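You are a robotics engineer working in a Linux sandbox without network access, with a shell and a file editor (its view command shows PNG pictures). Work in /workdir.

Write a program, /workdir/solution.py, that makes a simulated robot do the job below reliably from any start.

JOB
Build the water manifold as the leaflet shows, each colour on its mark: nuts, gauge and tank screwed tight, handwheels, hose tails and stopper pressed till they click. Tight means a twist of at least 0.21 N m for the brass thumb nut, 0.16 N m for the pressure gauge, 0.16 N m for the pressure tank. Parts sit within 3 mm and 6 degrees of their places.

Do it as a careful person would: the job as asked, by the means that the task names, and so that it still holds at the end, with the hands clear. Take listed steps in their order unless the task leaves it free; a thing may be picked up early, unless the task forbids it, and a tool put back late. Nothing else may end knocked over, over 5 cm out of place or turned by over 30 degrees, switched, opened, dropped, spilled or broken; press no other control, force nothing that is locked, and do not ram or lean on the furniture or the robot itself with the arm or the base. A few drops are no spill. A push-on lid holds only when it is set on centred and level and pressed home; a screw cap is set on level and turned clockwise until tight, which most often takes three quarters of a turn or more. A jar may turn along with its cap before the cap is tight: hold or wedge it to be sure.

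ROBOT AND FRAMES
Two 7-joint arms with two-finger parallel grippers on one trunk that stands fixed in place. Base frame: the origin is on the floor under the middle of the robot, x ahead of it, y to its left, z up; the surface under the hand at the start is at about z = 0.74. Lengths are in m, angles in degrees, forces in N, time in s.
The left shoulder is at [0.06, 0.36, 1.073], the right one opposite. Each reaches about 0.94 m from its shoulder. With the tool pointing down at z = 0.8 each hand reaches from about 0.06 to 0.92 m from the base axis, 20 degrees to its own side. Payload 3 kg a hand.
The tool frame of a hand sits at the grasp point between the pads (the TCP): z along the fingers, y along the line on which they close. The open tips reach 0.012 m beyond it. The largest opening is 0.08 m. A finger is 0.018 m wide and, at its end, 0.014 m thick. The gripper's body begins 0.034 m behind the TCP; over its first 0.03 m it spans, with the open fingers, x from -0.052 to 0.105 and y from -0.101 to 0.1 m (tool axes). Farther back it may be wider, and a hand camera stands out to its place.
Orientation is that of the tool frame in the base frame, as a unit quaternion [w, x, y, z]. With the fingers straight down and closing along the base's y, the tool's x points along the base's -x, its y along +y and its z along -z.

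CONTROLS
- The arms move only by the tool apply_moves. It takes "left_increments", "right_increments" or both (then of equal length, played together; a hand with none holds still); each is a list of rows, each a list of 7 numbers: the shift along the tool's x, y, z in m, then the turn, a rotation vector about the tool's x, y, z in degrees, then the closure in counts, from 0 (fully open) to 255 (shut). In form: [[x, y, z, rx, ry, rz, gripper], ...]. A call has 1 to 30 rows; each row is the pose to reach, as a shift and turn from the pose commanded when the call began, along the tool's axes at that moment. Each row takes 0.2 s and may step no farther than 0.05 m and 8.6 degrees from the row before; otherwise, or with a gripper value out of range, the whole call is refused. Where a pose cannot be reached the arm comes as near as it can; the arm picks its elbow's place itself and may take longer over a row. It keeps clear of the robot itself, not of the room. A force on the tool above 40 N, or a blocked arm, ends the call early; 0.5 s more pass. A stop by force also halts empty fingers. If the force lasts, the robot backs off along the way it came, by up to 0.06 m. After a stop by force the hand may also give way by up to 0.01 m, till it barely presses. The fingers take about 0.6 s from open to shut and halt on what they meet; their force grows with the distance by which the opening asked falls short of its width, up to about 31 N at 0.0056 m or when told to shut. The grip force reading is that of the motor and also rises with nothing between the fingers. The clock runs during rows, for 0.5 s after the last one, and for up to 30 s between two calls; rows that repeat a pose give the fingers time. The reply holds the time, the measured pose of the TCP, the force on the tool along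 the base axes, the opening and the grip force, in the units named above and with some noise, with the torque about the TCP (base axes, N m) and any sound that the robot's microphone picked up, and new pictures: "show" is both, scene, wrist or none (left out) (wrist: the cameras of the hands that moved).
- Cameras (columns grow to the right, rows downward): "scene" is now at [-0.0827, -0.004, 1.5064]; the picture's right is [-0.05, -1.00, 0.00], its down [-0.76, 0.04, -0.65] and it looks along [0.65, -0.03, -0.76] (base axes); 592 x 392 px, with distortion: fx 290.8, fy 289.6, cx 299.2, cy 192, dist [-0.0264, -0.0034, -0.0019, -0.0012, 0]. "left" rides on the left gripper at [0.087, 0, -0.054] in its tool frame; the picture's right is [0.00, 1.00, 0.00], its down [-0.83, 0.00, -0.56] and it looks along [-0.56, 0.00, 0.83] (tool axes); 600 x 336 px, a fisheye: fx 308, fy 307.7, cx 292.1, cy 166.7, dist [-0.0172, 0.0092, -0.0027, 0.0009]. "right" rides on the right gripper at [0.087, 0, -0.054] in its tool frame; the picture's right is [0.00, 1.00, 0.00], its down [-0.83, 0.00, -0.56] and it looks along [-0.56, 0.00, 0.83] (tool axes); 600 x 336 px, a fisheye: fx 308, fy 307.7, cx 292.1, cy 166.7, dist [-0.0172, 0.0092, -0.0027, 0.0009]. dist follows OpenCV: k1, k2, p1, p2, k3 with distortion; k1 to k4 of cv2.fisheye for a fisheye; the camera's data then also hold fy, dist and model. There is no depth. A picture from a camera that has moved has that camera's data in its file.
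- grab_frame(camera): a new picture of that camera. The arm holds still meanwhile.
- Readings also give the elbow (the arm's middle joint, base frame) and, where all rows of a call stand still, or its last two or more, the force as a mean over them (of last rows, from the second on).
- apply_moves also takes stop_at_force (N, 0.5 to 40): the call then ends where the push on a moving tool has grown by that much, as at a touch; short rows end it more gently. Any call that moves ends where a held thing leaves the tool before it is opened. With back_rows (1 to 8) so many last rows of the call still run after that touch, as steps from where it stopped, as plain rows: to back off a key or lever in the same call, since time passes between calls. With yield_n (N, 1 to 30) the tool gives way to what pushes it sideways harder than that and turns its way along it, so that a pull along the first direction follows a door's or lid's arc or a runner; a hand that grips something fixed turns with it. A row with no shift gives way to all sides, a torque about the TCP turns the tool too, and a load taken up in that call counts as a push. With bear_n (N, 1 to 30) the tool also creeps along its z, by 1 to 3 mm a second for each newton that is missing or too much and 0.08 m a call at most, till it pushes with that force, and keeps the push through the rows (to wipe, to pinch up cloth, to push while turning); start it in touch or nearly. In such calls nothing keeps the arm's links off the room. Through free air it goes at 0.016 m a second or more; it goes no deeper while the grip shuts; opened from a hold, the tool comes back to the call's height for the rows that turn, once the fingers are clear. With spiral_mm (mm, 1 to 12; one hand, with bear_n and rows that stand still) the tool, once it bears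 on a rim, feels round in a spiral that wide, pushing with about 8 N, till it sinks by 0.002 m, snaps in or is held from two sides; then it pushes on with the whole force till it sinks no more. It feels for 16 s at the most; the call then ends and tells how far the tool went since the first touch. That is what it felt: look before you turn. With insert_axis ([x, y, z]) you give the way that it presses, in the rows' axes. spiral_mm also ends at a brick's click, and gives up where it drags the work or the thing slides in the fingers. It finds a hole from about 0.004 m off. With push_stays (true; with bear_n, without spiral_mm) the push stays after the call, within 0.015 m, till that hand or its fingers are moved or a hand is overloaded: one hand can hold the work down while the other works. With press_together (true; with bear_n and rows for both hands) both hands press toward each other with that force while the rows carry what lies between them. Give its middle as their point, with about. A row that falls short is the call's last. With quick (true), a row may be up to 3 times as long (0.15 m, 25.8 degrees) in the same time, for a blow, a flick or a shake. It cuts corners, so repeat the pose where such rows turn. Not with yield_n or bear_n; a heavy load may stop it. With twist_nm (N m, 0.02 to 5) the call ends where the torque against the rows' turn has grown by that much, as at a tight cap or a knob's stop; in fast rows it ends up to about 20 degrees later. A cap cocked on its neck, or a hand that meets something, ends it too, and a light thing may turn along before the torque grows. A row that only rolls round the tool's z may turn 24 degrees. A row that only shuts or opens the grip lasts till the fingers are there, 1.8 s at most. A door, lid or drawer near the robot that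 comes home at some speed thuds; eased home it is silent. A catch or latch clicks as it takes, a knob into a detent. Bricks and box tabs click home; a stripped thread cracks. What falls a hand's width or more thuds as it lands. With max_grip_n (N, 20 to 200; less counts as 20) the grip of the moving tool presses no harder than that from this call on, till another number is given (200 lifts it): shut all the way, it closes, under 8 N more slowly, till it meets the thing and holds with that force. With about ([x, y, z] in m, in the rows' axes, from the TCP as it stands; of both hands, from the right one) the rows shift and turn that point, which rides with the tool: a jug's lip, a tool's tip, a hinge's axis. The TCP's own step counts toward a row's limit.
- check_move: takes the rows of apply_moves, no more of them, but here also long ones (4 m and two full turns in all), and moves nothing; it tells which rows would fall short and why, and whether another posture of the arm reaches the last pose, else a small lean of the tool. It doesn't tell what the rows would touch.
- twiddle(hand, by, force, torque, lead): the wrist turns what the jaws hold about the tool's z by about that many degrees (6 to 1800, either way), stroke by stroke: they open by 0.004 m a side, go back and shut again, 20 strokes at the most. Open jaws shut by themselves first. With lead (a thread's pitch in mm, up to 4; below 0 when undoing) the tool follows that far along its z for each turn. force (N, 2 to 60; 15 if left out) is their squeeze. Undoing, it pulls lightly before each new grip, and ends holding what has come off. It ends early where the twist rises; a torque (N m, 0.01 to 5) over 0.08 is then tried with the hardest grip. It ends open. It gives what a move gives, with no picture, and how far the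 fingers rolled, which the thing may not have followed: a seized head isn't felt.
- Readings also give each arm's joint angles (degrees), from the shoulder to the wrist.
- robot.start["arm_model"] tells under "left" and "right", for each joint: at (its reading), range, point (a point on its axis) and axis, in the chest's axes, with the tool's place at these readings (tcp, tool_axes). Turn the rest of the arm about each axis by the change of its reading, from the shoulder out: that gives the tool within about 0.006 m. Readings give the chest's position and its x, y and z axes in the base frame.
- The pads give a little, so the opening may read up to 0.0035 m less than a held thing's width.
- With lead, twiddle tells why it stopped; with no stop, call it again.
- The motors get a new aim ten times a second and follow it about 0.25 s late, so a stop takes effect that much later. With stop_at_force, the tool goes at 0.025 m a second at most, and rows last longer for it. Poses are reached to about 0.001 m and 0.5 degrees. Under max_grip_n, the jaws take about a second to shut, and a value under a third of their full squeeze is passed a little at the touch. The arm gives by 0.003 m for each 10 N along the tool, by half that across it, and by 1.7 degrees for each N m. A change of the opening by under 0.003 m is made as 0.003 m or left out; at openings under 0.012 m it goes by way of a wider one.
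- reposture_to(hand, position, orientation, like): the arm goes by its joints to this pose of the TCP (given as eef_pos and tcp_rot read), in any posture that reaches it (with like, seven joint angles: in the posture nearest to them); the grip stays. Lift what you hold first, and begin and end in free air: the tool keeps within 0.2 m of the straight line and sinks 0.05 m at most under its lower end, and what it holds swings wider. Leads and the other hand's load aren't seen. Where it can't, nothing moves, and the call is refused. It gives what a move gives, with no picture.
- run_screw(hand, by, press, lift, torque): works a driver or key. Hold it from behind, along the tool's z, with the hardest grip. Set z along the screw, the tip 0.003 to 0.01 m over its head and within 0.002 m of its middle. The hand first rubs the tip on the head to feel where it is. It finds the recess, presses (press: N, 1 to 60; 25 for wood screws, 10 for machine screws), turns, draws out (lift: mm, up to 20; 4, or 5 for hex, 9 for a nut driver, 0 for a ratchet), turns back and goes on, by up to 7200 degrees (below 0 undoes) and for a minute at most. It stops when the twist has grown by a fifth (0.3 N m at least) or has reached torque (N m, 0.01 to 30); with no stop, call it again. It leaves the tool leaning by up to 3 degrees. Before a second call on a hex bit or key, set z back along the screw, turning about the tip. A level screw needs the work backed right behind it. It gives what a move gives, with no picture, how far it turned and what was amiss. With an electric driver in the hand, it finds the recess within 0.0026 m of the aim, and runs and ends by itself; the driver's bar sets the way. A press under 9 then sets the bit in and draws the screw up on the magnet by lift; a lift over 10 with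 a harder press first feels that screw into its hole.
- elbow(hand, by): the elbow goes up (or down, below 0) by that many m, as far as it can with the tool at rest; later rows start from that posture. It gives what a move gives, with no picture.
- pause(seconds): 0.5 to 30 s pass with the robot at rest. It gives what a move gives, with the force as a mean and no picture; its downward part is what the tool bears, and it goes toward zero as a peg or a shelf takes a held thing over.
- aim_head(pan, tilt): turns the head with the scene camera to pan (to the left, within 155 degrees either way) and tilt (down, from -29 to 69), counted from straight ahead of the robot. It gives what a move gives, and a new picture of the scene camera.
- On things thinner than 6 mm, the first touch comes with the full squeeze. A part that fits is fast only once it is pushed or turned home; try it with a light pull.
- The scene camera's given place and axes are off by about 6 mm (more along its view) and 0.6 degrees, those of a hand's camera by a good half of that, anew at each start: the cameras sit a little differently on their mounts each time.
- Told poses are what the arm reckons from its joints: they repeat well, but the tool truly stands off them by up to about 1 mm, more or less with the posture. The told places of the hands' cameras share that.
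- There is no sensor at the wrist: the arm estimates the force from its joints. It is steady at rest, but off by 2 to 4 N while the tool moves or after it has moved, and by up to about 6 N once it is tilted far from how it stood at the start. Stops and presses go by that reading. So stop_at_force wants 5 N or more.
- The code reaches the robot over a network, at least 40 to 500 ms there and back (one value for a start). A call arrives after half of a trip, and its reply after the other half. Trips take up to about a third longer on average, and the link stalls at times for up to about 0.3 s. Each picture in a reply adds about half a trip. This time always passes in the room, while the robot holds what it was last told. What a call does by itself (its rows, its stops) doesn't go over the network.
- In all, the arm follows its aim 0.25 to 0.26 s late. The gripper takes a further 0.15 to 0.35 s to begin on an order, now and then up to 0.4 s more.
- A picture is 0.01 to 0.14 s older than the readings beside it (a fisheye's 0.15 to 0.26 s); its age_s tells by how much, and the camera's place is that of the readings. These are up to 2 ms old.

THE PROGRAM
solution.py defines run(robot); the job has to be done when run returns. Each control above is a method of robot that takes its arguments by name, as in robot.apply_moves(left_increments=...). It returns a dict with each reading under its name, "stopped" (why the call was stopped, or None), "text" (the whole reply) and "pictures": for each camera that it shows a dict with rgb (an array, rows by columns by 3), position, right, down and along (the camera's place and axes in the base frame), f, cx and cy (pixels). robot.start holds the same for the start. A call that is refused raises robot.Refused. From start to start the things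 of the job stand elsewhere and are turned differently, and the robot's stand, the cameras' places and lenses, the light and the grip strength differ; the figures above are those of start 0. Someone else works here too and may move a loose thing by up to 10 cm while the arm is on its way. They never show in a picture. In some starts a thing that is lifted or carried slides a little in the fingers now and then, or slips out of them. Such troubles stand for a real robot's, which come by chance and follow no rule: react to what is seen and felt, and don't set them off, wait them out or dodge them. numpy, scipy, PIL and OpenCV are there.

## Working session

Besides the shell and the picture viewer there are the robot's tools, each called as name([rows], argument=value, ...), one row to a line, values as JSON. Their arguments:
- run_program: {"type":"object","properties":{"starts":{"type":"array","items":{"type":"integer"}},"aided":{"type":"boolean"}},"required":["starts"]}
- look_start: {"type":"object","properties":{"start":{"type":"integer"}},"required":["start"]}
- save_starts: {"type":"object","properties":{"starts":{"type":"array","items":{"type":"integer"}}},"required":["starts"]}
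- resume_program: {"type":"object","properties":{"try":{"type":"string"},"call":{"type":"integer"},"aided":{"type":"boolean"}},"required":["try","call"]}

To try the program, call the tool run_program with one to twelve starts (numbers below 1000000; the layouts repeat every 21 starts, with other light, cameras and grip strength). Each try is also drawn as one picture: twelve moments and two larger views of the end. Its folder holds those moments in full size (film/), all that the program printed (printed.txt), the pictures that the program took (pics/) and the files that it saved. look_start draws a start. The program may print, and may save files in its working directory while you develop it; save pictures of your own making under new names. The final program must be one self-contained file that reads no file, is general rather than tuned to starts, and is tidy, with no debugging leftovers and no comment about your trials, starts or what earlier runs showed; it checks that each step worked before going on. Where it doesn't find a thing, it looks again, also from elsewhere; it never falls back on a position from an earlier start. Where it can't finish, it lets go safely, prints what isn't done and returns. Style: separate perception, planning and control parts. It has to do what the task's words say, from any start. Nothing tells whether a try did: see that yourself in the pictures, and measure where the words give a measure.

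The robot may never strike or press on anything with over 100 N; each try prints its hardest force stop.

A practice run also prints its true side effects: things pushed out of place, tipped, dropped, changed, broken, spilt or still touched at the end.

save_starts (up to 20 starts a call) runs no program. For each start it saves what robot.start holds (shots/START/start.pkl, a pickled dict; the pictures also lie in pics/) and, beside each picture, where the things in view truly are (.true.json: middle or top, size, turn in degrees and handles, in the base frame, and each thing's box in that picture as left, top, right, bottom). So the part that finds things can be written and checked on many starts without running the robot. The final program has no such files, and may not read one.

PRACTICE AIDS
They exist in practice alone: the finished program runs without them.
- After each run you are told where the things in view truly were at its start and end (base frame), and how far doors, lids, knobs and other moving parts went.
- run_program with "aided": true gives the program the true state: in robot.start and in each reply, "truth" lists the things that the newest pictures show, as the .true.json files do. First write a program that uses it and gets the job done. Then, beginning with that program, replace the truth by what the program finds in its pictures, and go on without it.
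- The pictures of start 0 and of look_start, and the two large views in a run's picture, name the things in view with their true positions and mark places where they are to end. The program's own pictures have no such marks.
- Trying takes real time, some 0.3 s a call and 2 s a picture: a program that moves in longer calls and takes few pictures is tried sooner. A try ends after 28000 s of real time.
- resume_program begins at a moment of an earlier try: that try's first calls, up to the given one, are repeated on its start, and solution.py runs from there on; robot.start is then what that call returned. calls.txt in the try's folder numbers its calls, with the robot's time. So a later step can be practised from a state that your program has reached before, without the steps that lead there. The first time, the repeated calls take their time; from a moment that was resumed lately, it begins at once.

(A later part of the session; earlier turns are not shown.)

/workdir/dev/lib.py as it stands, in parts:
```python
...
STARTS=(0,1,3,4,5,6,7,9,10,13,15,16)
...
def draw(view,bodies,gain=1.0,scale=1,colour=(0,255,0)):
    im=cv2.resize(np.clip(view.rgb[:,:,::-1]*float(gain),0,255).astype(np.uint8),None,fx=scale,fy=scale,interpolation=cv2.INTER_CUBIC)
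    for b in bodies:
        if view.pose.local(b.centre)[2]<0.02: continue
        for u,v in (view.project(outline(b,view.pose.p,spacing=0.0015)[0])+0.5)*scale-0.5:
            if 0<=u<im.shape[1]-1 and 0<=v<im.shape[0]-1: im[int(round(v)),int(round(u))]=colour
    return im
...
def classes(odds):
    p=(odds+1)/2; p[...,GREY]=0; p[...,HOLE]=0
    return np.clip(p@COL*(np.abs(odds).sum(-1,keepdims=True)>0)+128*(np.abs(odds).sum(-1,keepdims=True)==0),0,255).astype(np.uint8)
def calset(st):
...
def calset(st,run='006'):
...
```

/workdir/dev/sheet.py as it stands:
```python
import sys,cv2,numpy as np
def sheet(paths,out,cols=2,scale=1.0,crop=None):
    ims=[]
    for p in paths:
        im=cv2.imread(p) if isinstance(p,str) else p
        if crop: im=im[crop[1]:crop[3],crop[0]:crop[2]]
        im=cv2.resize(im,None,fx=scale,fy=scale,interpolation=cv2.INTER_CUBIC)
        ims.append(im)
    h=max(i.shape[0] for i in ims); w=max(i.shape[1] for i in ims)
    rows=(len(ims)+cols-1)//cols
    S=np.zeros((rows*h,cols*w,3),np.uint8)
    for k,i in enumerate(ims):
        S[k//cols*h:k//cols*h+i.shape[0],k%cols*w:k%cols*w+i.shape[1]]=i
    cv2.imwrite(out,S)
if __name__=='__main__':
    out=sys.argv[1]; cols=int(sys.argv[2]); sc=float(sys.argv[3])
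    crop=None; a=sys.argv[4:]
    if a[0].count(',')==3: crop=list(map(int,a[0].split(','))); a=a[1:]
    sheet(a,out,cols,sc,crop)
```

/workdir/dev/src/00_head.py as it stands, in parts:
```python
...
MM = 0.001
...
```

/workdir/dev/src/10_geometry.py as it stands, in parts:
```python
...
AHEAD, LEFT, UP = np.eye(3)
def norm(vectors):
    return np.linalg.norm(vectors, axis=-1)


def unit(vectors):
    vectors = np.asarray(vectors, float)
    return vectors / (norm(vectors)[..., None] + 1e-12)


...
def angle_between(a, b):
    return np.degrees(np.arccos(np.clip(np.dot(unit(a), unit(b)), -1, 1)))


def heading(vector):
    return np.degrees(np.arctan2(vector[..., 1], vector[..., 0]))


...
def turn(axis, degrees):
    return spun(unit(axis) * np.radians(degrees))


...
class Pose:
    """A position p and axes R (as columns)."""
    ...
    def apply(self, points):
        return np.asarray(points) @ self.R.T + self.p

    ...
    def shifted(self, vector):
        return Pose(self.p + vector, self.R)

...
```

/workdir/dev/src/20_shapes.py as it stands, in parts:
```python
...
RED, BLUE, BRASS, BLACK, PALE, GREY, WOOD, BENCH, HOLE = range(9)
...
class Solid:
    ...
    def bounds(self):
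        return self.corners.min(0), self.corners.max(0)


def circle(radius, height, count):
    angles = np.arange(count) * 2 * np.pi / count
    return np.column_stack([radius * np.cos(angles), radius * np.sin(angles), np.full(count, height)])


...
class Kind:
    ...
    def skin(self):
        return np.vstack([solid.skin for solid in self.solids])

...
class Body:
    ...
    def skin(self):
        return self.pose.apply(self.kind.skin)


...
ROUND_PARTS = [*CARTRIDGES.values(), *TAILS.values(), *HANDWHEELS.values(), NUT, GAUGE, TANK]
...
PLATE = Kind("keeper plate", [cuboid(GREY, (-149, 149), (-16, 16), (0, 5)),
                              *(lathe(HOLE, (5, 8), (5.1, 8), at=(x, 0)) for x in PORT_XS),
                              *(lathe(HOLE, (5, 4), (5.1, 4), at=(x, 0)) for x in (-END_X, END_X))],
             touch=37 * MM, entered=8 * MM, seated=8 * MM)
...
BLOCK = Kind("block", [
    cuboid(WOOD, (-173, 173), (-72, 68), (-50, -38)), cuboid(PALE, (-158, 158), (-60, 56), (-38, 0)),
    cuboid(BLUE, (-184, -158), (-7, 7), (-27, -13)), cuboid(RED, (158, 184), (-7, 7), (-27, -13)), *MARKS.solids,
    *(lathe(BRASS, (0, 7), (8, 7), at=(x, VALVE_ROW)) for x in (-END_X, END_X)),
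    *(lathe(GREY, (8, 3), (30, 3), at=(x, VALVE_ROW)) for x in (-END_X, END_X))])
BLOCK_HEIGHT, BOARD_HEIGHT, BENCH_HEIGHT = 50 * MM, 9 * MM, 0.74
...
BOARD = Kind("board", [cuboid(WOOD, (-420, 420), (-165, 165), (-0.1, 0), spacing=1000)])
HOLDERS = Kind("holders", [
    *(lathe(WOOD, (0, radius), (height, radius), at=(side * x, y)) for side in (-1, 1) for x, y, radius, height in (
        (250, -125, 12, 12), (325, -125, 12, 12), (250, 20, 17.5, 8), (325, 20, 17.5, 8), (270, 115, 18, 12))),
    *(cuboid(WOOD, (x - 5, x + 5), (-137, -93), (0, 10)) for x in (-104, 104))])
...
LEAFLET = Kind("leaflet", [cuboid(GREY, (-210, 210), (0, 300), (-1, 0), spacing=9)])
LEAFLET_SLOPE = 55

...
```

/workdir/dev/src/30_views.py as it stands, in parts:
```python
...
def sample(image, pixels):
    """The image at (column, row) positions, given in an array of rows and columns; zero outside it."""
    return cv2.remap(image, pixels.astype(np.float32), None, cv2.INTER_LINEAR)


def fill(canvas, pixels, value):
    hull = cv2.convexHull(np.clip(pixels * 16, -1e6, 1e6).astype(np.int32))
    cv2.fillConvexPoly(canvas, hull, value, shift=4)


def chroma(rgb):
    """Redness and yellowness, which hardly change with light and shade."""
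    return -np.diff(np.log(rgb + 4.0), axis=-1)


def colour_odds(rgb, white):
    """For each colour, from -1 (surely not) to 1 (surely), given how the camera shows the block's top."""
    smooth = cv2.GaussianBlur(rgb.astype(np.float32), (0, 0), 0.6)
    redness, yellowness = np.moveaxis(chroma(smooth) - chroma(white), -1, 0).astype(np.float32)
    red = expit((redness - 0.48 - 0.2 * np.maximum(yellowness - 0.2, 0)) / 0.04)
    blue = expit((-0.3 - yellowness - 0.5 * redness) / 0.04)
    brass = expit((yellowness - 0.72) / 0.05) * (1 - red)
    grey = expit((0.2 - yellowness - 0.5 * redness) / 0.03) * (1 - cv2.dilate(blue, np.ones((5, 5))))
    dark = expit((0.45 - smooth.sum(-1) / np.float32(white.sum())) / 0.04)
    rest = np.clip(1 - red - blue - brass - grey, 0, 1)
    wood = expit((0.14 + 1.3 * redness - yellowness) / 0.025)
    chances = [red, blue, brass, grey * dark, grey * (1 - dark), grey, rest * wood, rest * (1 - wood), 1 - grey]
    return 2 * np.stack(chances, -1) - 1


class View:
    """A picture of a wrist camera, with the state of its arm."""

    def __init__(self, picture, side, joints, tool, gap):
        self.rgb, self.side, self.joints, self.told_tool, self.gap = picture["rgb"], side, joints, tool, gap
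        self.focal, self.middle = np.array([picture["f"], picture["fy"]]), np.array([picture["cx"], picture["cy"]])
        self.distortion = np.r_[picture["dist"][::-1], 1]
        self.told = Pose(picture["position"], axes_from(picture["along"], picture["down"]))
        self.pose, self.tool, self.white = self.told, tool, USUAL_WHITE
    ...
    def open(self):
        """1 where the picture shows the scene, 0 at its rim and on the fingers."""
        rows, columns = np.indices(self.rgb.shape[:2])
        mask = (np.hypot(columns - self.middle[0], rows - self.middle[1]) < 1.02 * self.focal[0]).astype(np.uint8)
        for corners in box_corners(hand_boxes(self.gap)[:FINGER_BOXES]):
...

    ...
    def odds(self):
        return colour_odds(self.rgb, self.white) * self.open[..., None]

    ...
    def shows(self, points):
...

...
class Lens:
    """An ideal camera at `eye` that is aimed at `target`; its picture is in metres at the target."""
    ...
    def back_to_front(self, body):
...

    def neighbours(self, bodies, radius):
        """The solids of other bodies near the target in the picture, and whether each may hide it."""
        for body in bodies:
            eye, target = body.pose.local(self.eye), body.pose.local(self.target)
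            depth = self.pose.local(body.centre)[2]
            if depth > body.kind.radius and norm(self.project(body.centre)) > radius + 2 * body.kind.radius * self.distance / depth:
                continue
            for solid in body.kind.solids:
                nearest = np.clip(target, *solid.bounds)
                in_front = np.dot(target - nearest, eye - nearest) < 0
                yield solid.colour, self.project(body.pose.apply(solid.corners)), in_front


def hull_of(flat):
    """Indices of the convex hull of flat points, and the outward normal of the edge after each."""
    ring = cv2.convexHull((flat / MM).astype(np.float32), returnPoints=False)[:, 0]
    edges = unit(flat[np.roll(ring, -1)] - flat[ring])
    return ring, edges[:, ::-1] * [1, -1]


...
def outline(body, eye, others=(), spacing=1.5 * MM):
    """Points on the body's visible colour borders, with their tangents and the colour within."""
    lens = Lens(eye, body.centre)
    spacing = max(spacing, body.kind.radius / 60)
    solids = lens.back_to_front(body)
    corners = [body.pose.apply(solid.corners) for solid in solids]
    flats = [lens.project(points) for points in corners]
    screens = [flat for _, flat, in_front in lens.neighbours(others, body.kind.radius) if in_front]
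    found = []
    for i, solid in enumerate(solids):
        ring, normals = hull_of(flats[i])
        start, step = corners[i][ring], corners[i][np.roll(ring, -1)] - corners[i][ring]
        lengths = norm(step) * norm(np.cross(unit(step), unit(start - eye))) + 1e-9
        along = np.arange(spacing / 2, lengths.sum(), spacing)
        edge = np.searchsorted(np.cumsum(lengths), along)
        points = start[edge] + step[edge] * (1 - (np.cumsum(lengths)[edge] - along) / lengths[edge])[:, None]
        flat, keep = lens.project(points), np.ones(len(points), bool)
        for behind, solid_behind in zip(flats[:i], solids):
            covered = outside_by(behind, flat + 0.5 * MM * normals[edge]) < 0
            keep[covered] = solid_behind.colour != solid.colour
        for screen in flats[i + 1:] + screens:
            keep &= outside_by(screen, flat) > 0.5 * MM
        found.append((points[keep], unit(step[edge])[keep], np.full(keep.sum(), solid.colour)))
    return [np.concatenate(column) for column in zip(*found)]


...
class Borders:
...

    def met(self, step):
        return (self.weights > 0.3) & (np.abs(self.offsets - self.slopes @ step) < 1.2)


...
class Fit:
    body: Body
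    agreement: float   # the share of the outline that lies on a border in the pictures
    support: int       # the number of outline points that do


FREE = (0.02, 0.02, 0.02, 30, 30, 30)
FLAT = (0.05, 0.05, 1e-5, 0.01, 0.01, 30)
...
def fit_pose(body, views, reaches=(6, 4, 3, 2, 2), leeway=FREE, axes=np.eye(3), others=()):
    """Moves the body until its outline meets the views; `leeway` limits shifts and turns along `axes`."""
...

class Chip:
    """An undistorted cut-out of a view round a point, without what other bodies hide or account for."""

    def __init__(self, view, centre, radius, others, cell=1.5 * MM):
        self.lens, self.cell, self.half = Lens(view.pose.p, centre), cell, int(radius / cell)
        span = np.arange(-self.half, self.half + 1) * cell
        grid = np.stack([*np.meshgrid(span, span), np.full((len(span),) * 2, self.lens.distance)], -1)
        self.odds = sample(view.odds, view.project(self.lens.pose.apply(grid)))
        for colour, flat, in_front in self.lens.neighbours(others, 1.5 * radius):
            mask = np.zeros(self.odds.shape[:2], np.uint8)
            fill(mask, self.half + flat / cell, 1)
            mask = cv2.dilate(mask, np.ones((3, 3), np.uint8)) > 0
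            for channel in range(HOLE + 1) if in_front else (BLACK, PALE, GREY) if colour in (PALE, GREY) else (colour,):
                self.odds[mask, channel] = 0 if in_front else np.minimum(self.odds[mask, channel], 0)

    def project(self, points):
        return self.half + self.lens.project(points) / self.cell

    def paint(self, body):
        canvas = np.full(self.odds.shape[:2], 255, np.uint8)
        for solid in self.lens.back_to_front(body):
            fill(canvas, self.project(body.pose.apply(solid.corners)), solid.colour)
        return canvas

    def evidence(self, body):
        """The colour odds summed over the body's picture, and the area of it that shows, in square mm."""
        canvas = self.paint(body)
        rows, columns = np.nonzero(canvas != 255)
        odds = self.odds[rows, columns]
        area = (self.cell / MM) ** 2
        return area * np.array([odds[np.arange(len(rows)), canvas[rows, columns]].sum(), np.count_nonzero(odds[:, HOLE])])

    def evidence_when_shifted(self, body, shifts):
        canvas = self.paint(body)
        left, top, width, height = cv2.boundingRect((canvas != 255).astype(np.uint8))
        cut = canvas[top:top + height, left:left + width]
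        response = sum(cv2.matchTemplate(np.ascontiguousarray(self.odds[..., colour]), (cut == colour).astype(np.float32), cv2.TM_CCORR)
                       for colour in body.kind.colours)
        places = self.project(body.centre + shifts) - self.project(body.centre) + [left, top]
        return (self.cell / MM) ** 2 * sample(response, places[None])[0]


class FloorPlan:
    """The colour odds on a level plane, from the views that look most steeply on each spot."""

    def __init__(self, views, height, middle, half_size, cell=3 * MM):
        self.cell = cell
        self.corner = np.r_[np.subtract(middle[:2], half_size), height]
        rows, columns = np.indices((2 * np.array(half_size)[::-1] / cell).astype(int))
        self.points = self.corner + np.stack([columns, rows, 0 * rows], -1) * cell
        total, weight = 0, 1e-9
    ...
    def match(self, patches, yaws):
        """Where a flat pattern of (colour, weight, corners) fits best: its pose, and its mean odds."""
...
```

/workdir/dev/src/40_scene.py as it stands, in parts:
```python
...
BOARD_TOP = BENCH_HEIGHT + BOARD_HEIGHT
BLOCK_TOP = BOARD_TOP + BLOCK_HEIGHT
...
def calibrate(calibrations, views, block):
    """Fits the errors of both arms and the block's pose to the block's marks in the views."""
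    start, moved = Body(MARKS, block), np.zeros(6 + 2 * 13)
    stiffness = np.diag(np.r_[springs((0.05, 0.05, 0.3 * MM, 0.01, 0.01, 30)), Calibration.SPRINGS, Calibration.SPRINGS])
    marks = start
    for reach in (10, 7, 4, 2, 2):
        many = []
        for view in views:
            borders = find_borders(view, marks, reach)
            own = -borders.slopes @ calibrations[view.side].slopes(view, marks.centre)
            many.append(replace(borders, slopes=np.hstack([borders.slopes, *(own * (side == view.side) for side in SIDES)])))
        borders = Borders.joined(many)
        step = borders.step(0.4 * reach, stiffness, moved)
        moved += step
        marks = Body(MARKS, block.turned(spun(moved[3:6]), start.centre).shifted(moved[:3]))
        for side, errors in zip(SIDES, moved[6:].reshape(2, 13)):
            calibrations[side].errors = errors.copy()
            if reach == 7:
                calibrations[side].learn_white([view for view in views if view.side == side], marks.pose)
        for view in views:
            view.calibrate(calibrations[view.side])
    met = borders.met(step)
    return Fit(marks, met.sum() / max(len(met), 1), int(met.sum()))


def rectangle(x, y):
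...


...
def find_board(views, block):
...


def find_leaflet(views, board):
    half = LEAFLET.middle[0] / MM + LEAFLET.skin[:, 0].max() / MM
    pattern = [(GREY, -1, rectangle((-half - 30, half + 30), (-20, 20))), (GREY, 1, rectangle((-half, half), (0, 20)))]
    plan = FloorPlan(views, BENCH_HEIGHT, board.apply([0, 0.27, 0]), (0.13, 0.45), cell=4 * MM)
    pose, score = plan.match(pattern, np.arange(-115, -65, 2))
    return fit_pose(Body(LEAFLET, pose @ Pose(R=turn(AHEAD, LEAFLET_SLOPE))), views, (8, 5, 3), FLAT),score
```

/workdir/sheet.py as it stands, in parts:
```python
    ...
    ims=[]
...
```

View /workdir/v/a.png

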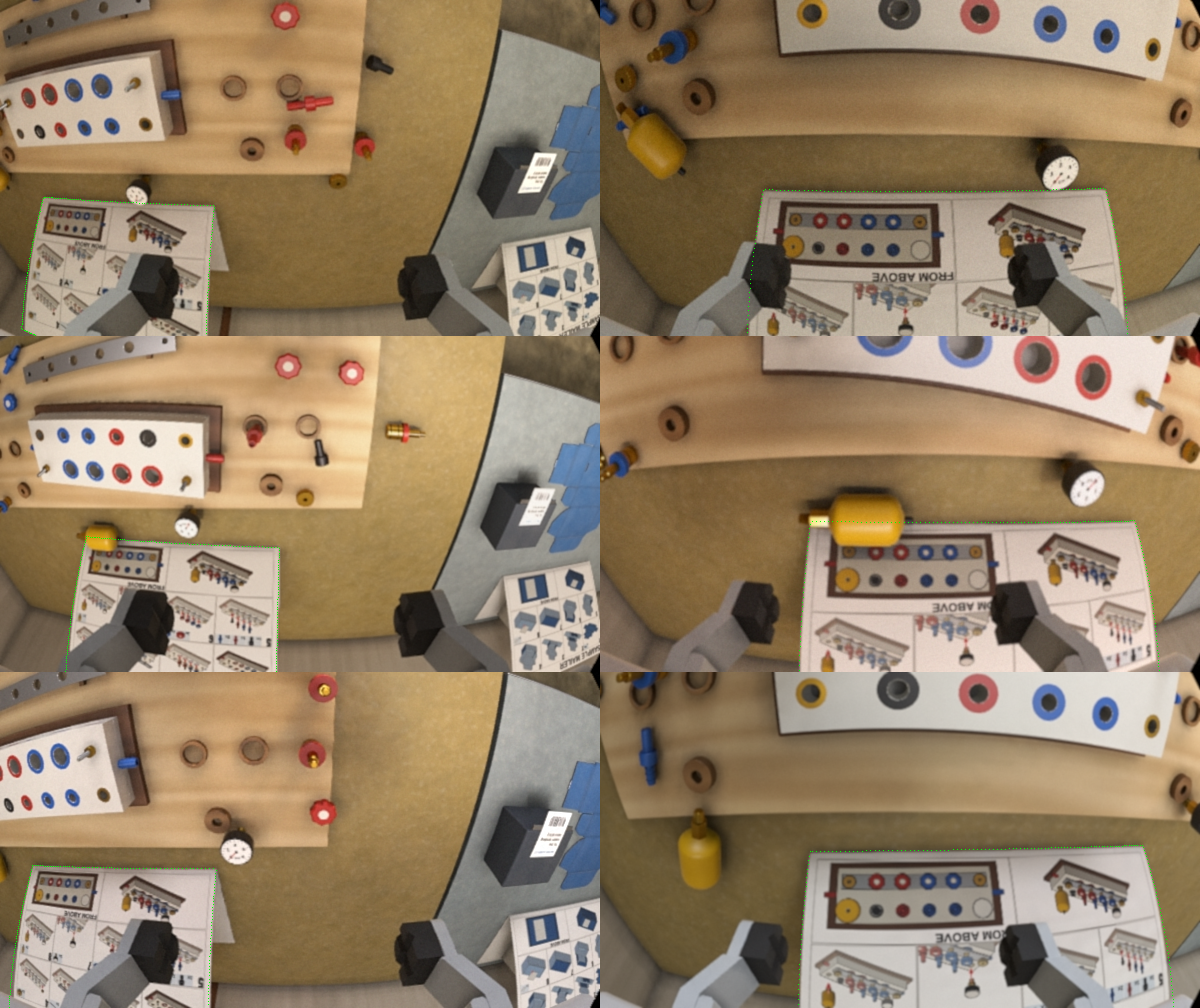

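```bash
cd /workdir && python3 - <<'E'
s=open('dev/src/20_shapes.py').read()
s=s.replace("LEAFLET_SLOPE = 55","LEAFLET_SLOPE = 62")
open('dev/src/20_shapes.py','w').write(s)

s=open('dev/src/30_views.py').read()
a=s.index('    def neighbours(self'); b=s.index('def hull_of')
s=s[:a]+'''    def neighbours(self, bodies, radius):
        """The solids of other bodies near the target in the picture, and whether each may hide it."""
        for body in bodies:
            eye, target = body.pose.local(self.eye), body.pose.local(self.target)
            depth = self.pose.local(body.centre)[2]
            if depth > 2 * body.kind.radius and norm(self.project(body.centre)) > radius + 2 * body.kind.radius * self.distance / depth:
                continue
            for solid in body.kind.solids:
                nearest = np.clip(target, *solid.bounds)
                points = body.pose.apply(solid.corners if len(solid.corners) > 8 or depth > 2 * body.kind.radius else solid.skin)
                points = points[unit(points - self.eye) @ self.pose.z > 0.2]
                if len(points) > 2:
                    yield body.kind, solid.colour, self.project(points), np.dot(target - nearest, eye - nearest) < 0


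'''+s[b:]
s=s.replace("screens = [flat for _, flat, in_front in","screens = [flat for _, _, flat, in_front in")
a=s.index('class Chip:'); b=s.index('class FloorPlan:')
s=s[:a]+'''class Chip:
    """An undistorted cut-out of a view round a point, without what other bodies hide or account for."""

    def __init__(self, view, centre, radius, others, cell=1.5 * MM, hiding=True):
        self.lens, self.cell, self.half = Lens(view.pose.p, centre), cell, int(radius / cell)
        span = np.arange(-self.half, self.half + 1) * cell
        self.points = self.lens.pose.apply(np.stack([*np.meshgrid(span, span), np.full((len(span),) * 2, self.lens.distance)], -1))
        self.odds = np.ascontiguousarray(np.moveaxis(sample(view.odds, view.project(self.points)), -1, 0))
        masks = np.zeros((len(self.odds) + 1, *self.odds.shape[1:]), np.uint8)
        for kind, colour, flat, in_front in self.lens.neighbours(others, 1.5 * radius):
            accounted = range(HOLE) if kind is LEAFLET else {colour, BLACK, PALE, GREY}
            for channel in [-1] if in_front and hiding else accounted:
                fill(masks[channel], self.half + flat / cell, 1)
        masks = np.array([cv2.dilate(mask, np.ones((3, 3), np.uint8)) for mask in masks]) > 0
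        self.odds[masks[-1] | masks[:-1] & (self.odds > 0)] = 0

    def project(self, points):
        return self.half + self.lens.project(points) / self.cell

    def paint(self, body):
        canvas = np.full(self.odds.shape[1:], 255, np.uint8)
        for solid in self.lens.back_to_front(body):
            fill(canvas, self.project(body.pose.apply(solid.corners)), solid.colour)
        return canvas

    def evidence(self, body):
        """The colour odds summed over the body's picture, and the area of it that shows, in square mm."""
        canvas = self.paint(body)
        rows, columns = np.nonzero(canvas != 255)
        odds = self.odds[canvas[rows, columns], rows, columns]
        return (self.cell / MM) ** 2 * np.array([odds.sum(), np.count_nonzero(odds)])

    def evidence_when_shifted(self, body, shifts):
        """The same sum, with the body shifted in the picture by each of `shifts`."""
        canvas = self.paint(body)
        left, top, width, height = cv2.boundingRect((canvas != 255).astype(np.uint8))
        cut = canvas[top:top + height, left:left + width]
        response = sum(cv2.matchTemplate(self.odds[colour], (cut == colour).astype(np.float32), cv2.TM_CCORR)
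                       for colour in body.kind.colours)
        return (self.cell / MM) ** 2 * sample(response, shifts + [left, top])

    def blobs(self):
        """The area, colour and middle of each patch in a part's colour."""
        for colour in (RED, BLUE, BRASS, BLACK, PALE):
            mask = cv2.morphologyEx((self.odds[colour] > 0.3).astype(np.uint8), cv2.MORPH_OPEN, np.ones((3, 3), np.uint8))
            _, labels, stats, _ = cv2.connectedComponentsWithStats(mask)
            for label, area in enumerate(stats[1:, 4] * (self.cell / MM) ** 2, 1):
                yield area, colour, self.points[labels == label].mean(0)


'''+s[b:]
s=s.replace('''    support: int       # the number of outline points that do
''','''    support: int       # the number of outline points that do
    error: float       # how far the outline lies off them, from 0 to 1
''')
s=s.replace('''    def met(self, step):
        return (self.weights > 0.3) & (np.abs(self.offsets - self.slopes @ step) < 1.2)
''','''    def judge(self, body, step):
        misses = np.where(self.weights > 0.3, np.minimum(np.abs(self.offsets - self.slopes @ step) / 1.2, 1), 1)
        met = int((misses < 1).sum())
        return Fit(body, met / max(len(misses), 1), met, misses.mean() if met else 1.0)
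''')
s=s.replace('''    met = borders.met(step)
    return Fit(body, met.sum() / max(len(met), 1), int(met.sum()))
''','''    return borders.judge(body, step)
''')
open('dev/src/30_views.py','w').write(s)

s=open('dev/src/40_scene.py').read()
s=s.replace('''    met = borders.met(step)
    return Fit(marks, met.sum() / max(len(met), 1), int(met.sum()))
''','''    return borders.judge(marks, step)
''')
a=s.index('def find_leaflet')
s=s[:a]+'''def find_leaflet(views, board):
    pattern = [(GREY, -1, rectangle((-240, 240), (-20, 20))), (GREY, 1, rectangle((-210, 210), (0, 20)))]
    plan = FloorPlan(views, BENCH_HEIGHT + 4 * MM, board.apply([0, 0.27, 0]), (0.15, 0.45), cell=4 * MM)
    pose, score = plan.match(pattern, np.arange(-115, -65, 2))
    return fit_pose(Body(LEAFLET, pose @ Pose(R=turn(AHEAD, LEAFLET_SLOPE))), views, (10, 6, 3), FLAT),score


def find_plate(views, others):
    pattern = [(GREY, -0.5, rectangle((-165, 165), (-28, 28))), (GREY, 1, rectangle((-149, 149), (-16, 16)))]
    plan = FloorPlan(views, BOARD_TOP + 13 * MM, (0.55, 0), (0.4, 0.6), cell=4 * MM)
    pose, score = plan.match(pattern, range(0, 180, 3))
    return fit_pose(Body(PLATE, pose.shifted([0, 0, -5 * MM])), views, others=others),score


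class Scene:
    """What is known of the workplace."""

    ZONE = ((-0.56, 0.56), (-0.23, 0.42))

    def __init__(self, block, board, leaflet):
        self.block, self.board, self.leaflet = block, board, leaflet
        self.loose = []
        self.fitted = []

    def furniture(self):
        return [Body(BLOCK, self.block), Body(HOLDERS, self.board), Body(LEAFLET, self.leaflet),
                *(Body(kind.installed, self.block @ pose) for kind, pose in self.fitted)]

    def bodies(self, *without):
        return self.furniture() + [body for body in self.loose if body not in without]

    def floor(self, points):
        """The height of bench, board or block under each point."""
        def over(pose, solid):
            local = pose.local(points)[..., :2]
            return ((local > solid.bounds[0][:2]) & (local < solid.bounds[1][:2])).all(-1)
        return np.where(over(self.block, BLOCK.solids[1]), BLOCK_TOP, np.where(over(self.board, BOARD.solids[0]), BOARD_TOP, BENCH_HEIGHT))

    def in_zone(self, point):
        return all(low < value < high for value, (low, high) in zip(self.board.local(point), self.ZONE))

    def missing(self):
        """The kinds of which not every piece is accounted for."""
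        known = [body.kind for body in self.loose] + [kind for kind, _ in self.fitted]
        return [kind for kind in ROUND_PARTS if known.count(kind) < kind.count]


def resting(kind, axes, spot, floor):
    """A body with these axes that has its middle over `spot` and its lowest point at height `floor`."""
    lowest = ((kind.skin - kind.middle) @ axes[2]).min()
    return Body(kind, Pose(np.r_[spot[:2], floor - lowest] - axes @ kind.middle, axes))


def best_views(views, point, count):
    """The views that show the point from nearest and most steeply."""
    rim = point + circle(0.025, 0, 6)
    merits = [view.shows(rim).mean() ** 2 * unit(view.pose.p - point)[2] / norm(view.pose.p - point) for view in views]
    return [views[i] for i in np.argsort(merits)[::-1][:count] if merits[i] > 0.35 * max(merits)]


def blobs_in(views, scene, known):
    """The patches of colour that no known body accounts for, the largest first."""
    found = []
    for view in views:
        nadir = np.r_[view.pose.p[:2], BOARD_TOP + 15 * MM]
        chip = Chip(view, nadir, 1.3 * norm(view.pose.p - nadir), known, cell=2.5 * MM, hiding=False)
        found += [(area * unit(view.pose.p - point)[2] ** 2, colour, point) for area, colour, point in chip.blobs()
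                  if 90 < area < 8000 and scene.in_zone(point)]
    return sorted(found, key=lambda blob: -blob[0])


def weigh(body, chips):
    evidence, area = sum(chip.evidence(body) for chip in chips)
    return evidence, evidence / max(area, 1)


def identify(kinds, spot, views, scene, known):
    """The part of these kinds that best explains the views round a spot, or None."""
    floor = scene.floor(spot)
    centre = np.r_[spot[:2], floor + 18 * MM]
    views = best_views(views, centre, 4)
    chips = [Chip(view, centre, 0.035 + max(kind.radius for kind in kinds), known) for view in views]
    span = np.arange(-27, 28, 1.5)
    shifts = np.array(list(itertools.product(span, span, (-6, 0, 6)))) * MM
    moves = [(chip.project(centre + shifts) - chip.half)[None] for chip in chips]
    guesses = []
    for kind in kinds if chips else ():
        for tilt in kind.tilts:
            for yaw in range(0, 360, 360 if tilt % 180 == 0 else 15 if kind.length > 0.03 else 45):
                body = resting(kind, turn(UP, yaw) @ turn(LEFT, tilt), centre, floor)
                sums = sum(chip.evidence_when_shifted(body, move)[0] for chip, move in zip(chips, moves))
                guesses.append((sums.max(), Body(kind, body.pose.shifted(shifts[sums.argmax()]))))
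    guesses.sort(key=lambda guess: -guess[0])
    tried, results = [], []
    for score, body in guesses:
        if score < 0.65 * guesses[0][0] or score <= 0 or len(tried) == 4:
            break
        if not any(body.kind is other.kind and angle_between(body.pose.z, other.pose.z) < 35 for other in tried):
            tried.append(body)
            fit = fit_pose(body, views, others=known)
            evidence, share = weigh(fit.body, chips)
            results.append((evidence * (1 - fit.error), share, fit))
    if not results:
        return None
    merit, share, fit = max(results, key=lambda result: result[0])
    fit.share, fit.merit, fit.alternatives = share, merit, [(r[2].body.kind.name, round(r[2].body.tilt), round(r[0])) for r in results]  #DBG
    return fit if share > 0.45 and fit.agreement > 0.4 else None


def find_parts(scene, views):
    """Adds to the scene the missing parts that the views show."""
    failed = []
    for _ in range(3):
        before = len(scene.loose)
        for _, colour, spot in blobs_in(views, scene, scene.bodies()):
            kinds = [kind for kind in scene.missing() if colour in kind.colours]
            explained = any(norm(body.skin[:, :2] - spot[:2]).min() < 0.02 for body in scene.loose[before:])
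            if kinds and not explained and not any(colour == c and norm(spot - p) < 0.012 for c, p in failed):
                fit = identify(kinds, spot, views, scene, scene.bodies())
                if fit:
                    scene.loose.append(fit.body)
                    fit.body.fit = fit  #DBG
                else:
                    failed.append((colour, spot))
        if len(scene.loose) == before or not scene.missing():
            break
'''
open('dev/src/40_scene.py','w').write(s)
E
cat >> dev/lib.py <<'E'
TN={'cartridge':'cartridge','tail':'tail','handwheel':'handwheel','stopper':'stopper','nut':'nut','plate':'plate'}
def versus(b,T):
    k=b.kind.name.split()[-1]; c=[t for t in T if k in t['name']]
    if not c: return 'c=%s tilt %.0f yaw %.0f'%(b.centre,b.tilt,heading(b.pose.z))
    t=min(c,key=lambda t:norm(b.centre-t['centre']))
    return 'd=%s tilt %.0f/%d yaw %.0f/%d'%(((b.centre-t['centre'])*1000).round(1),b.tilt,t['tilt'],heading(b.pose.z),t['yaw'])
E
cat > dev/t_det.py <<'E'
exec(open('/workdir/dev/lib.py').read())
for st in map(int,sys.argv[1:]) if sys.argv[1:] else STARTS:
    L,V,B,C=calset(st); t0=time.time()
    board=find_board(V,B)[0].body.pose; lf,sc=find_leaflet(V,board)
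    S=Scene(B,board,lf.body.pose); pl,sc2=find_plate(V,S.bodies()); S.loose.append(pl.body)
    t1=time.time(); find_parts(S,V); t2=time.time()
    print('==',st,'leaflet %.2f %.2f plate %.2f %.2f'%(sc,lf.agreement,sc2,pl.agreement),versus(pl.body,L[0]['truth']),'t %.1f %.1f'%(t1-t0,t2-t1),'missing',[k.name for k in S.missing()])
    for b in S.loose[1:]: print('  %-16s'%b.kind.name,versus(b,L[0]['truth']),'sh %.2f ag %.2f er %.2f'%(b.fit.share,b.fit.agreement,b.fit.error),[(a[0].split()[-1][:4],)+a[1:] for a in b.fit.alternatives])
E
python3 dev/t_det.py 0 6
```

```text
== 0 leaflet 0.75 0.83 plate 0.83 0.82 d=[-1.8  1.2  0.4] tilt 7/0 yaw -180/-90 t 2.4 19.7 missing ['red cartridge', 'blue cartridge', 'blanking stopper', 'pressure gauge']
  pressure tank    c=[ 0.69 -0.35  0.77] tilt 91 yaw 35 sh 0.61 ag 0.59 er 0.56 [('tank', 91, 5007), ('tank', 89, 3596)]
  red hose tail    d=[-2.5  0.5 -0.2] tilt 90/90 yaw -80/-170 sh 0.69 ag 0.84 er 0.41 [('tail', 90, 1315), ('tail', 90, 1451)]
  red handwheel    d=[-2.8  0.5  1.8] tilt 0/0 yaw 49/65 sh 0.68 ag 0.97 er 0.32 [('hand', 0, 1608), ('hand', 178, 1118), ('hand', 1, 1608), ('hand', 1, 1601)]
  blue hose tail   d=[-0.2  1.6  0.6] tilt 89/90 yaw -131/-41 sh 0.63 ag 0.96 er 0.31 [('tail', 89, 666), ('tail', 89, 818)]
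  blue handwheel   d=[-0.   2.1  4.1] tilt 171/0 yaw -66/99 sh 0.54 ag 0.86 er 0.47 [('hand', 166, 249), ('hand', 142, 248), ('hand', 171, 260), ('hand', 7, 190)]
  red handwheel    d=[-2.7 -0.   2.1] tilt 3/0 yaw 142/-165 sh 0.73 ag 0.96 er 0.38 [('hand', 2, 755), ('hand', 1, 754), ('hand', 177, 476), ('hand', 3, 788)]
  blue handwheel   d=[-1.1  1.1  0.2] tilt 139/39 yaw -2/-102 sh 0.62 ag 0.80 er 0.45 [('hand', 138, 1055), ('hand', 41, 776), ('hand', 139, 1063), ('hand', 149, 476)]
  thumb nut        d=[ 0.3  1.5 -1.9] tilt 8/0 yaw 14/-169 sh 0.55 ag 0.74 er 0.52 [('nut', 107, 708), ('nut', 164, 745), ('nut', 35, 596), ('nut', 8, 773)]
  thumb nut        d=[-2.9  1.8 -0.3] tilt 22/14 yaw 10/178 sh 0.57 ag 0.89 er 0.37 [('nut', 157, 820), ('nut', 22, 885), ('nut', 45, 488), ('nut', 134, 447)]
  blue hose tail   d=[ 0.1  2.6 -0.1] tilt 89/89 yaw -75/22 sh 0.51 ag 0.85 er 0.39 [('tail', 89, 381), ('tail', 91, 320)]
== 6 leaflet 0.70 0.69 plate 0.86 0.78 d=[-1.1  1.2  1.2] tilt 8/0 yaw -179/-90 t 2.3 21.1 missing ['red cartridge', 'blue cartridge', 'blanking stopper', 'blue handwheel', 'pressure gauge', 'pressure tank']
  blue handwheel   d=[ 0.3 -0.1 -1.8] tilt 162/0 yaw -140/-26 sh 0.46 ag 0.95 er 0.41 [('hand', 158, 419), ('hand', 178, 426), ('hand', 162, 429), ('hand', 2, 312)]
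  blue hose tail   d=[-0.6  0.8 -1.5] tilt 89/90 yaw 125/35 sh 0.58 ag 0.88 er 0.39 [('tail', 89, 965), ('tail', 91, 923)]
  red handwheel    d=[-2.5  0.7  2.2] tilt 1/0 yaw -64/132 sh 0.61 ag 0.94 er 0.40 [('hand', 1, 1243), ('hand', 2, 1226), ('hand', 0, 1227), ('hand', 176, 808)]
  blue hose tail   d=[ 1.1  0.1 -3.4] tilt 85/90 yaw 1/89 sh 0.50 ag 0.91 er 0.35 [('tail', 85, 589), ('tail', 87, 507)]
  red handwheel    d=[-2.2  0.8  2.2] tilt 1/0 yaw -7/-113 sh 0.67 ag 0.91 er 0.42 [('hand', 1, 1369), ('hand', 1, 1393), ('hand', 1, 1368), ('hand', 174, 859)]
  thumb nut        d=[-1.8  1.3  4.7] tilt 162/0 yaw 177/26 sh 0.52 ag 0.76 er 0.55 [('nut', 18, 624), ('nut', 162, 656), ('nut', 97, 524), ('nut', 89, 449)]
  red hose tail    d=[-2.1  1.  -0.8] tilt 180/0 yaw -43/16 sh 0.63 ag 0.80 er 0.50 [('tail', 0, 922), ('tail', 180, 968)]
  thumb nut        d=[ 0.6  2.6 -0.9] tilt 71/47 yaw -79/69 sh 0.54 ag 0.64 er 0.51 [('nut', 48, 283), ('nut', 132, 239), ('nut', 71, 286), ('nut', 102, 246)]
```

```bash
cd /workdir && cat >> dev/lib.py <<'E'
def crop(view,bodies,centre,half=45,scale=4,gain=None):
    u,v=view.project(centre); g=gain or 210/view.white.mean()
    im=draw(view,bodies,g,scale); P=np.zeros((im.shape[0]+4*half*scale,im.shape[1]+4*half*scale,3),np.uint8); P[2*half*scale:-2*half*scale,2*half*scale:-2*half*scale]=im
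    u,v=int((np.clip(u,0,599)+half)*scale),int((np.clip(v,0,335)+half)*scale); return P[v:v+2*half*scale,u:u+2*half*scale].copy()
def ccrop(view,centre,half=45,scale=4):
    u,v=view.project(centre); im=cv2.copyMakeBorder(classes(view.odds),2*half,2*half,2*half,2*half,0); u,v=int(np.clip(u,0,599)+half),int(np.clip(v,0,335)+half)
    return cv2.resize(im[v:v+2*half,u:u+2*half],None,fx=scale,fy=scale,interpolation=cv2.INTER_NEAREST)
def scene_of(st):
    L,V,B,C=calset(st); board=find_board(V,B)[0].body.pose; lf,sc=find_leaflet(V,board)
    return L,V,Scene(B,board,lf.body.pose)
E
python3 - <<'E'
exec(open('/workdir/dev/lib.py').read())
L,V,S=scene_of(0); ims=[]
for kind,p,tilt,yaw in ((CARTRIDGES[BLUE],[0.598,-0.278,0.749],0,0),(GAUGE,[0.765,0.1,0.74],0,0),(STOPPER,[0.526,0.437,0.74],79,84),(HANDWHEELS[BLUE],[0.448,-0.409,0.749],0,0)):
    if kind is GAUGE: p=[*[b for b in blobs_in(V,S,S.bodies()) if b[1]==PALE and b[2][0]>0.7][0][2][:2],0.74]
    b=resting(kind,turn(UP,yaw)@turn(LEFT,tilt),np.array(p),p[2]); vs=best_views(V,b.centre,3)
    f=fit_pose(b,vs,(12,8,6,4,3,2,2),others=S.bodies()); chips=[Chip(v,b.centre,0.08,S.bodies()) for v in vs]
    print(kind.name,f.agreement,f.error,weigh(f.body,chips),f.body.pose.p,f.body.tilt)
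    for v in (vs*3)[:3]: ims+=[crop(v,[f.body],f.body.centre,36,3),ccrop(v,f.body.centre,36,3)]
sheet(ims,'/workdir/v/a.png',6)
E
```

```text
blue cartridge 0.6445086705202312 0.5698422045476021 (np.float64(582.2257633209229), np.float64(0.20231978570790474)) [ 0.6  -0.28  0.75] 0.9134025027528165
pressure gauge 0.2441860465116279 0.8553450598474868 (np.float64(2426.2474822998047), np.float64(0.5262724325795357)) [0.75 0.06 0.76] 37.63504352394609
blanking stopper 0.29069767441860467 0.8053796158124211 (np.float64(35.828192710876465), np.float64(0.036522112855123814)) [0.53 0.44 0.73] 14.822874913925038
blue handwheel 0.675392670157068 0.5386903015998635 (np.float64(890.1561813354492), np.float64(0.48963486322081917)) [ 0.45 -0.41  0.75] 1.616332632842006
```

View /workdir/v/a.png

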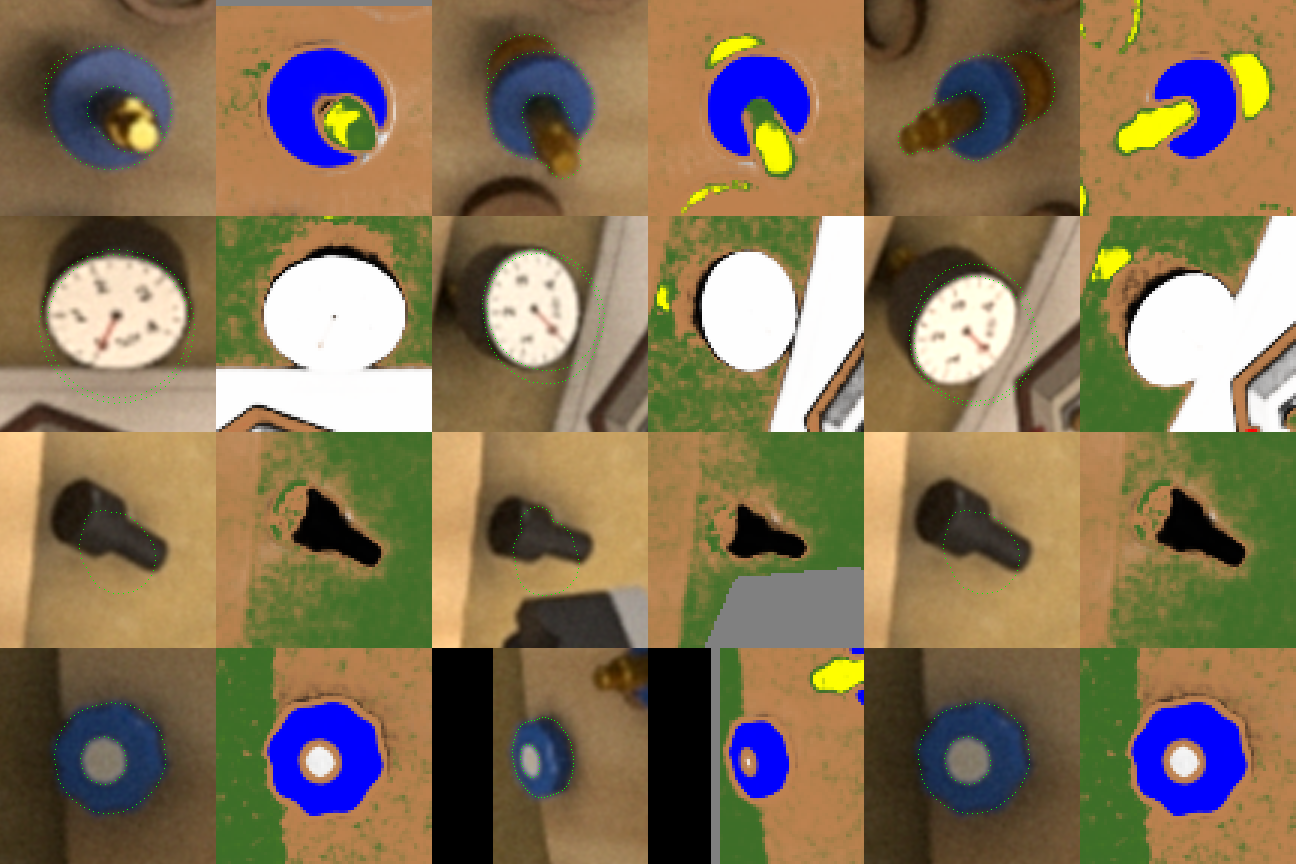

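```bash
cd /workdir && python3 - <<'E'
s=open('dev/src/30_views.py').read()
a=s.index('def colour_odds'); b=s.index('class View:')
s=s[:a]+'''def haze(image):
    small = cv2.resize(image, None, fx=1 / 8, fy=1 / 8, interpolation=cv2.INTER_AREA)
    return cv2.resize(cv2.GaussianBlur(small, (0, 0), 3), image.shape[::-1])


def colour_odds(rgb, white):
    """For each colour, from -1 (surely not) to 1 (surely), given how the camera shows the block's top."""
    smooth = cv2.GaussianBlur(rgb, (0, 0), 0.6)
    redness, yellowness = np.moveaxis(chroma(smooth) - chroma(white), -1, 0).astype(np.float32)
    light = smooth[..., 0] / np.float32(white[0])
    red = expit((redness - 0.48 - 0.2 * np.maximum(yellowness - 0.2, 0)) / 0.04)
    blue = expit((-0.27 - yellowness - 0.5 * redness) / 0.04)
    brass = expit((yellowness - 0.7) / 0.05) * (1 - red)
    grey = expit((0.2 - yellowness - 0.5 * redness) / 0.03) * (1 - blue)
    brown = np.clip(1 - red - blue - brass - grey, 1e-4, 1)
    ground = haze(brown * light) / haze(brown)
    dark = expit((np.minimum(0.45, 0.8 * ground) - light) / 0.03)
    sooty = expit((0.5 - light / ground) / 0.04) * expit((0.36 - redness) / 0.03)
    black = (grey * dark + brown * sooty) * (1 - cv2.dilate(blue, np.ones((5, 5))))
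    wood = expit((0.14 + 1.3 * redness - yellowness) / 0.025)
    chances = [red, blue, brass, black, grey * (1 - dark), grey, brown * wood, brown * (1 - wood), 1 - grey]
    return 2 * np.stack(chances, -1) - 1


'''+s[b:]
s=s.replace("colour_odds(self.rgb, self.white)","colour_odds(self.shades, self.white)")
s=s.replace('''            fill(canvas, self.project(body.pose.apply(solid.corners)), solid.colour)
        return canvas
''','''            fill(canvas, self.project(body.pose.apply(solid.corners)), solid.colour)
        cross = cv2.getStructuringElement(cv2.MORPH_CROSS, (3, 3))
        canvas[cv2.morphologyEx(canvas, cv2.MORPH_GRADIENT, cross) > 0] = 255
        return canvas
''')
s=s.replace('''    def paint(self, body):
''','''    def paint(self, body):
        """The body's colours in this picture, without their blurred borders."""
''')
open('dev/src/30_views.py','w').write(s)
s=open('dev/lib.py').read()
s=s.replace("p[...,GREY]=0; p[...,HOLE]=0","p[...,GREY]=0; p[...,HOLE]=0; p[...,WOOD]*=1-p[...,BLACK]; p[...,BENCH]*=1-p[...,BLACK]")
open('dev/lib.py','w').write(s)
E
python3 - <<'E'
exec(open('/workdir/dev/lib.py').read())
ims=[]
for st,idx in ((0,(8,15)),(4,(15,)),(5,(15,)),(13,(15,)),(9,(8,17)),(16,(6,))):
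    L,V,B,C=calset(st)
    for i in idx: ims+= [V[i].rgb[:,:,::-1].copy(),classes(V[i].odds)]
sheet(ims,'/workdir/v/a.png',4,0.8)
E
```

```text
(no output)
```

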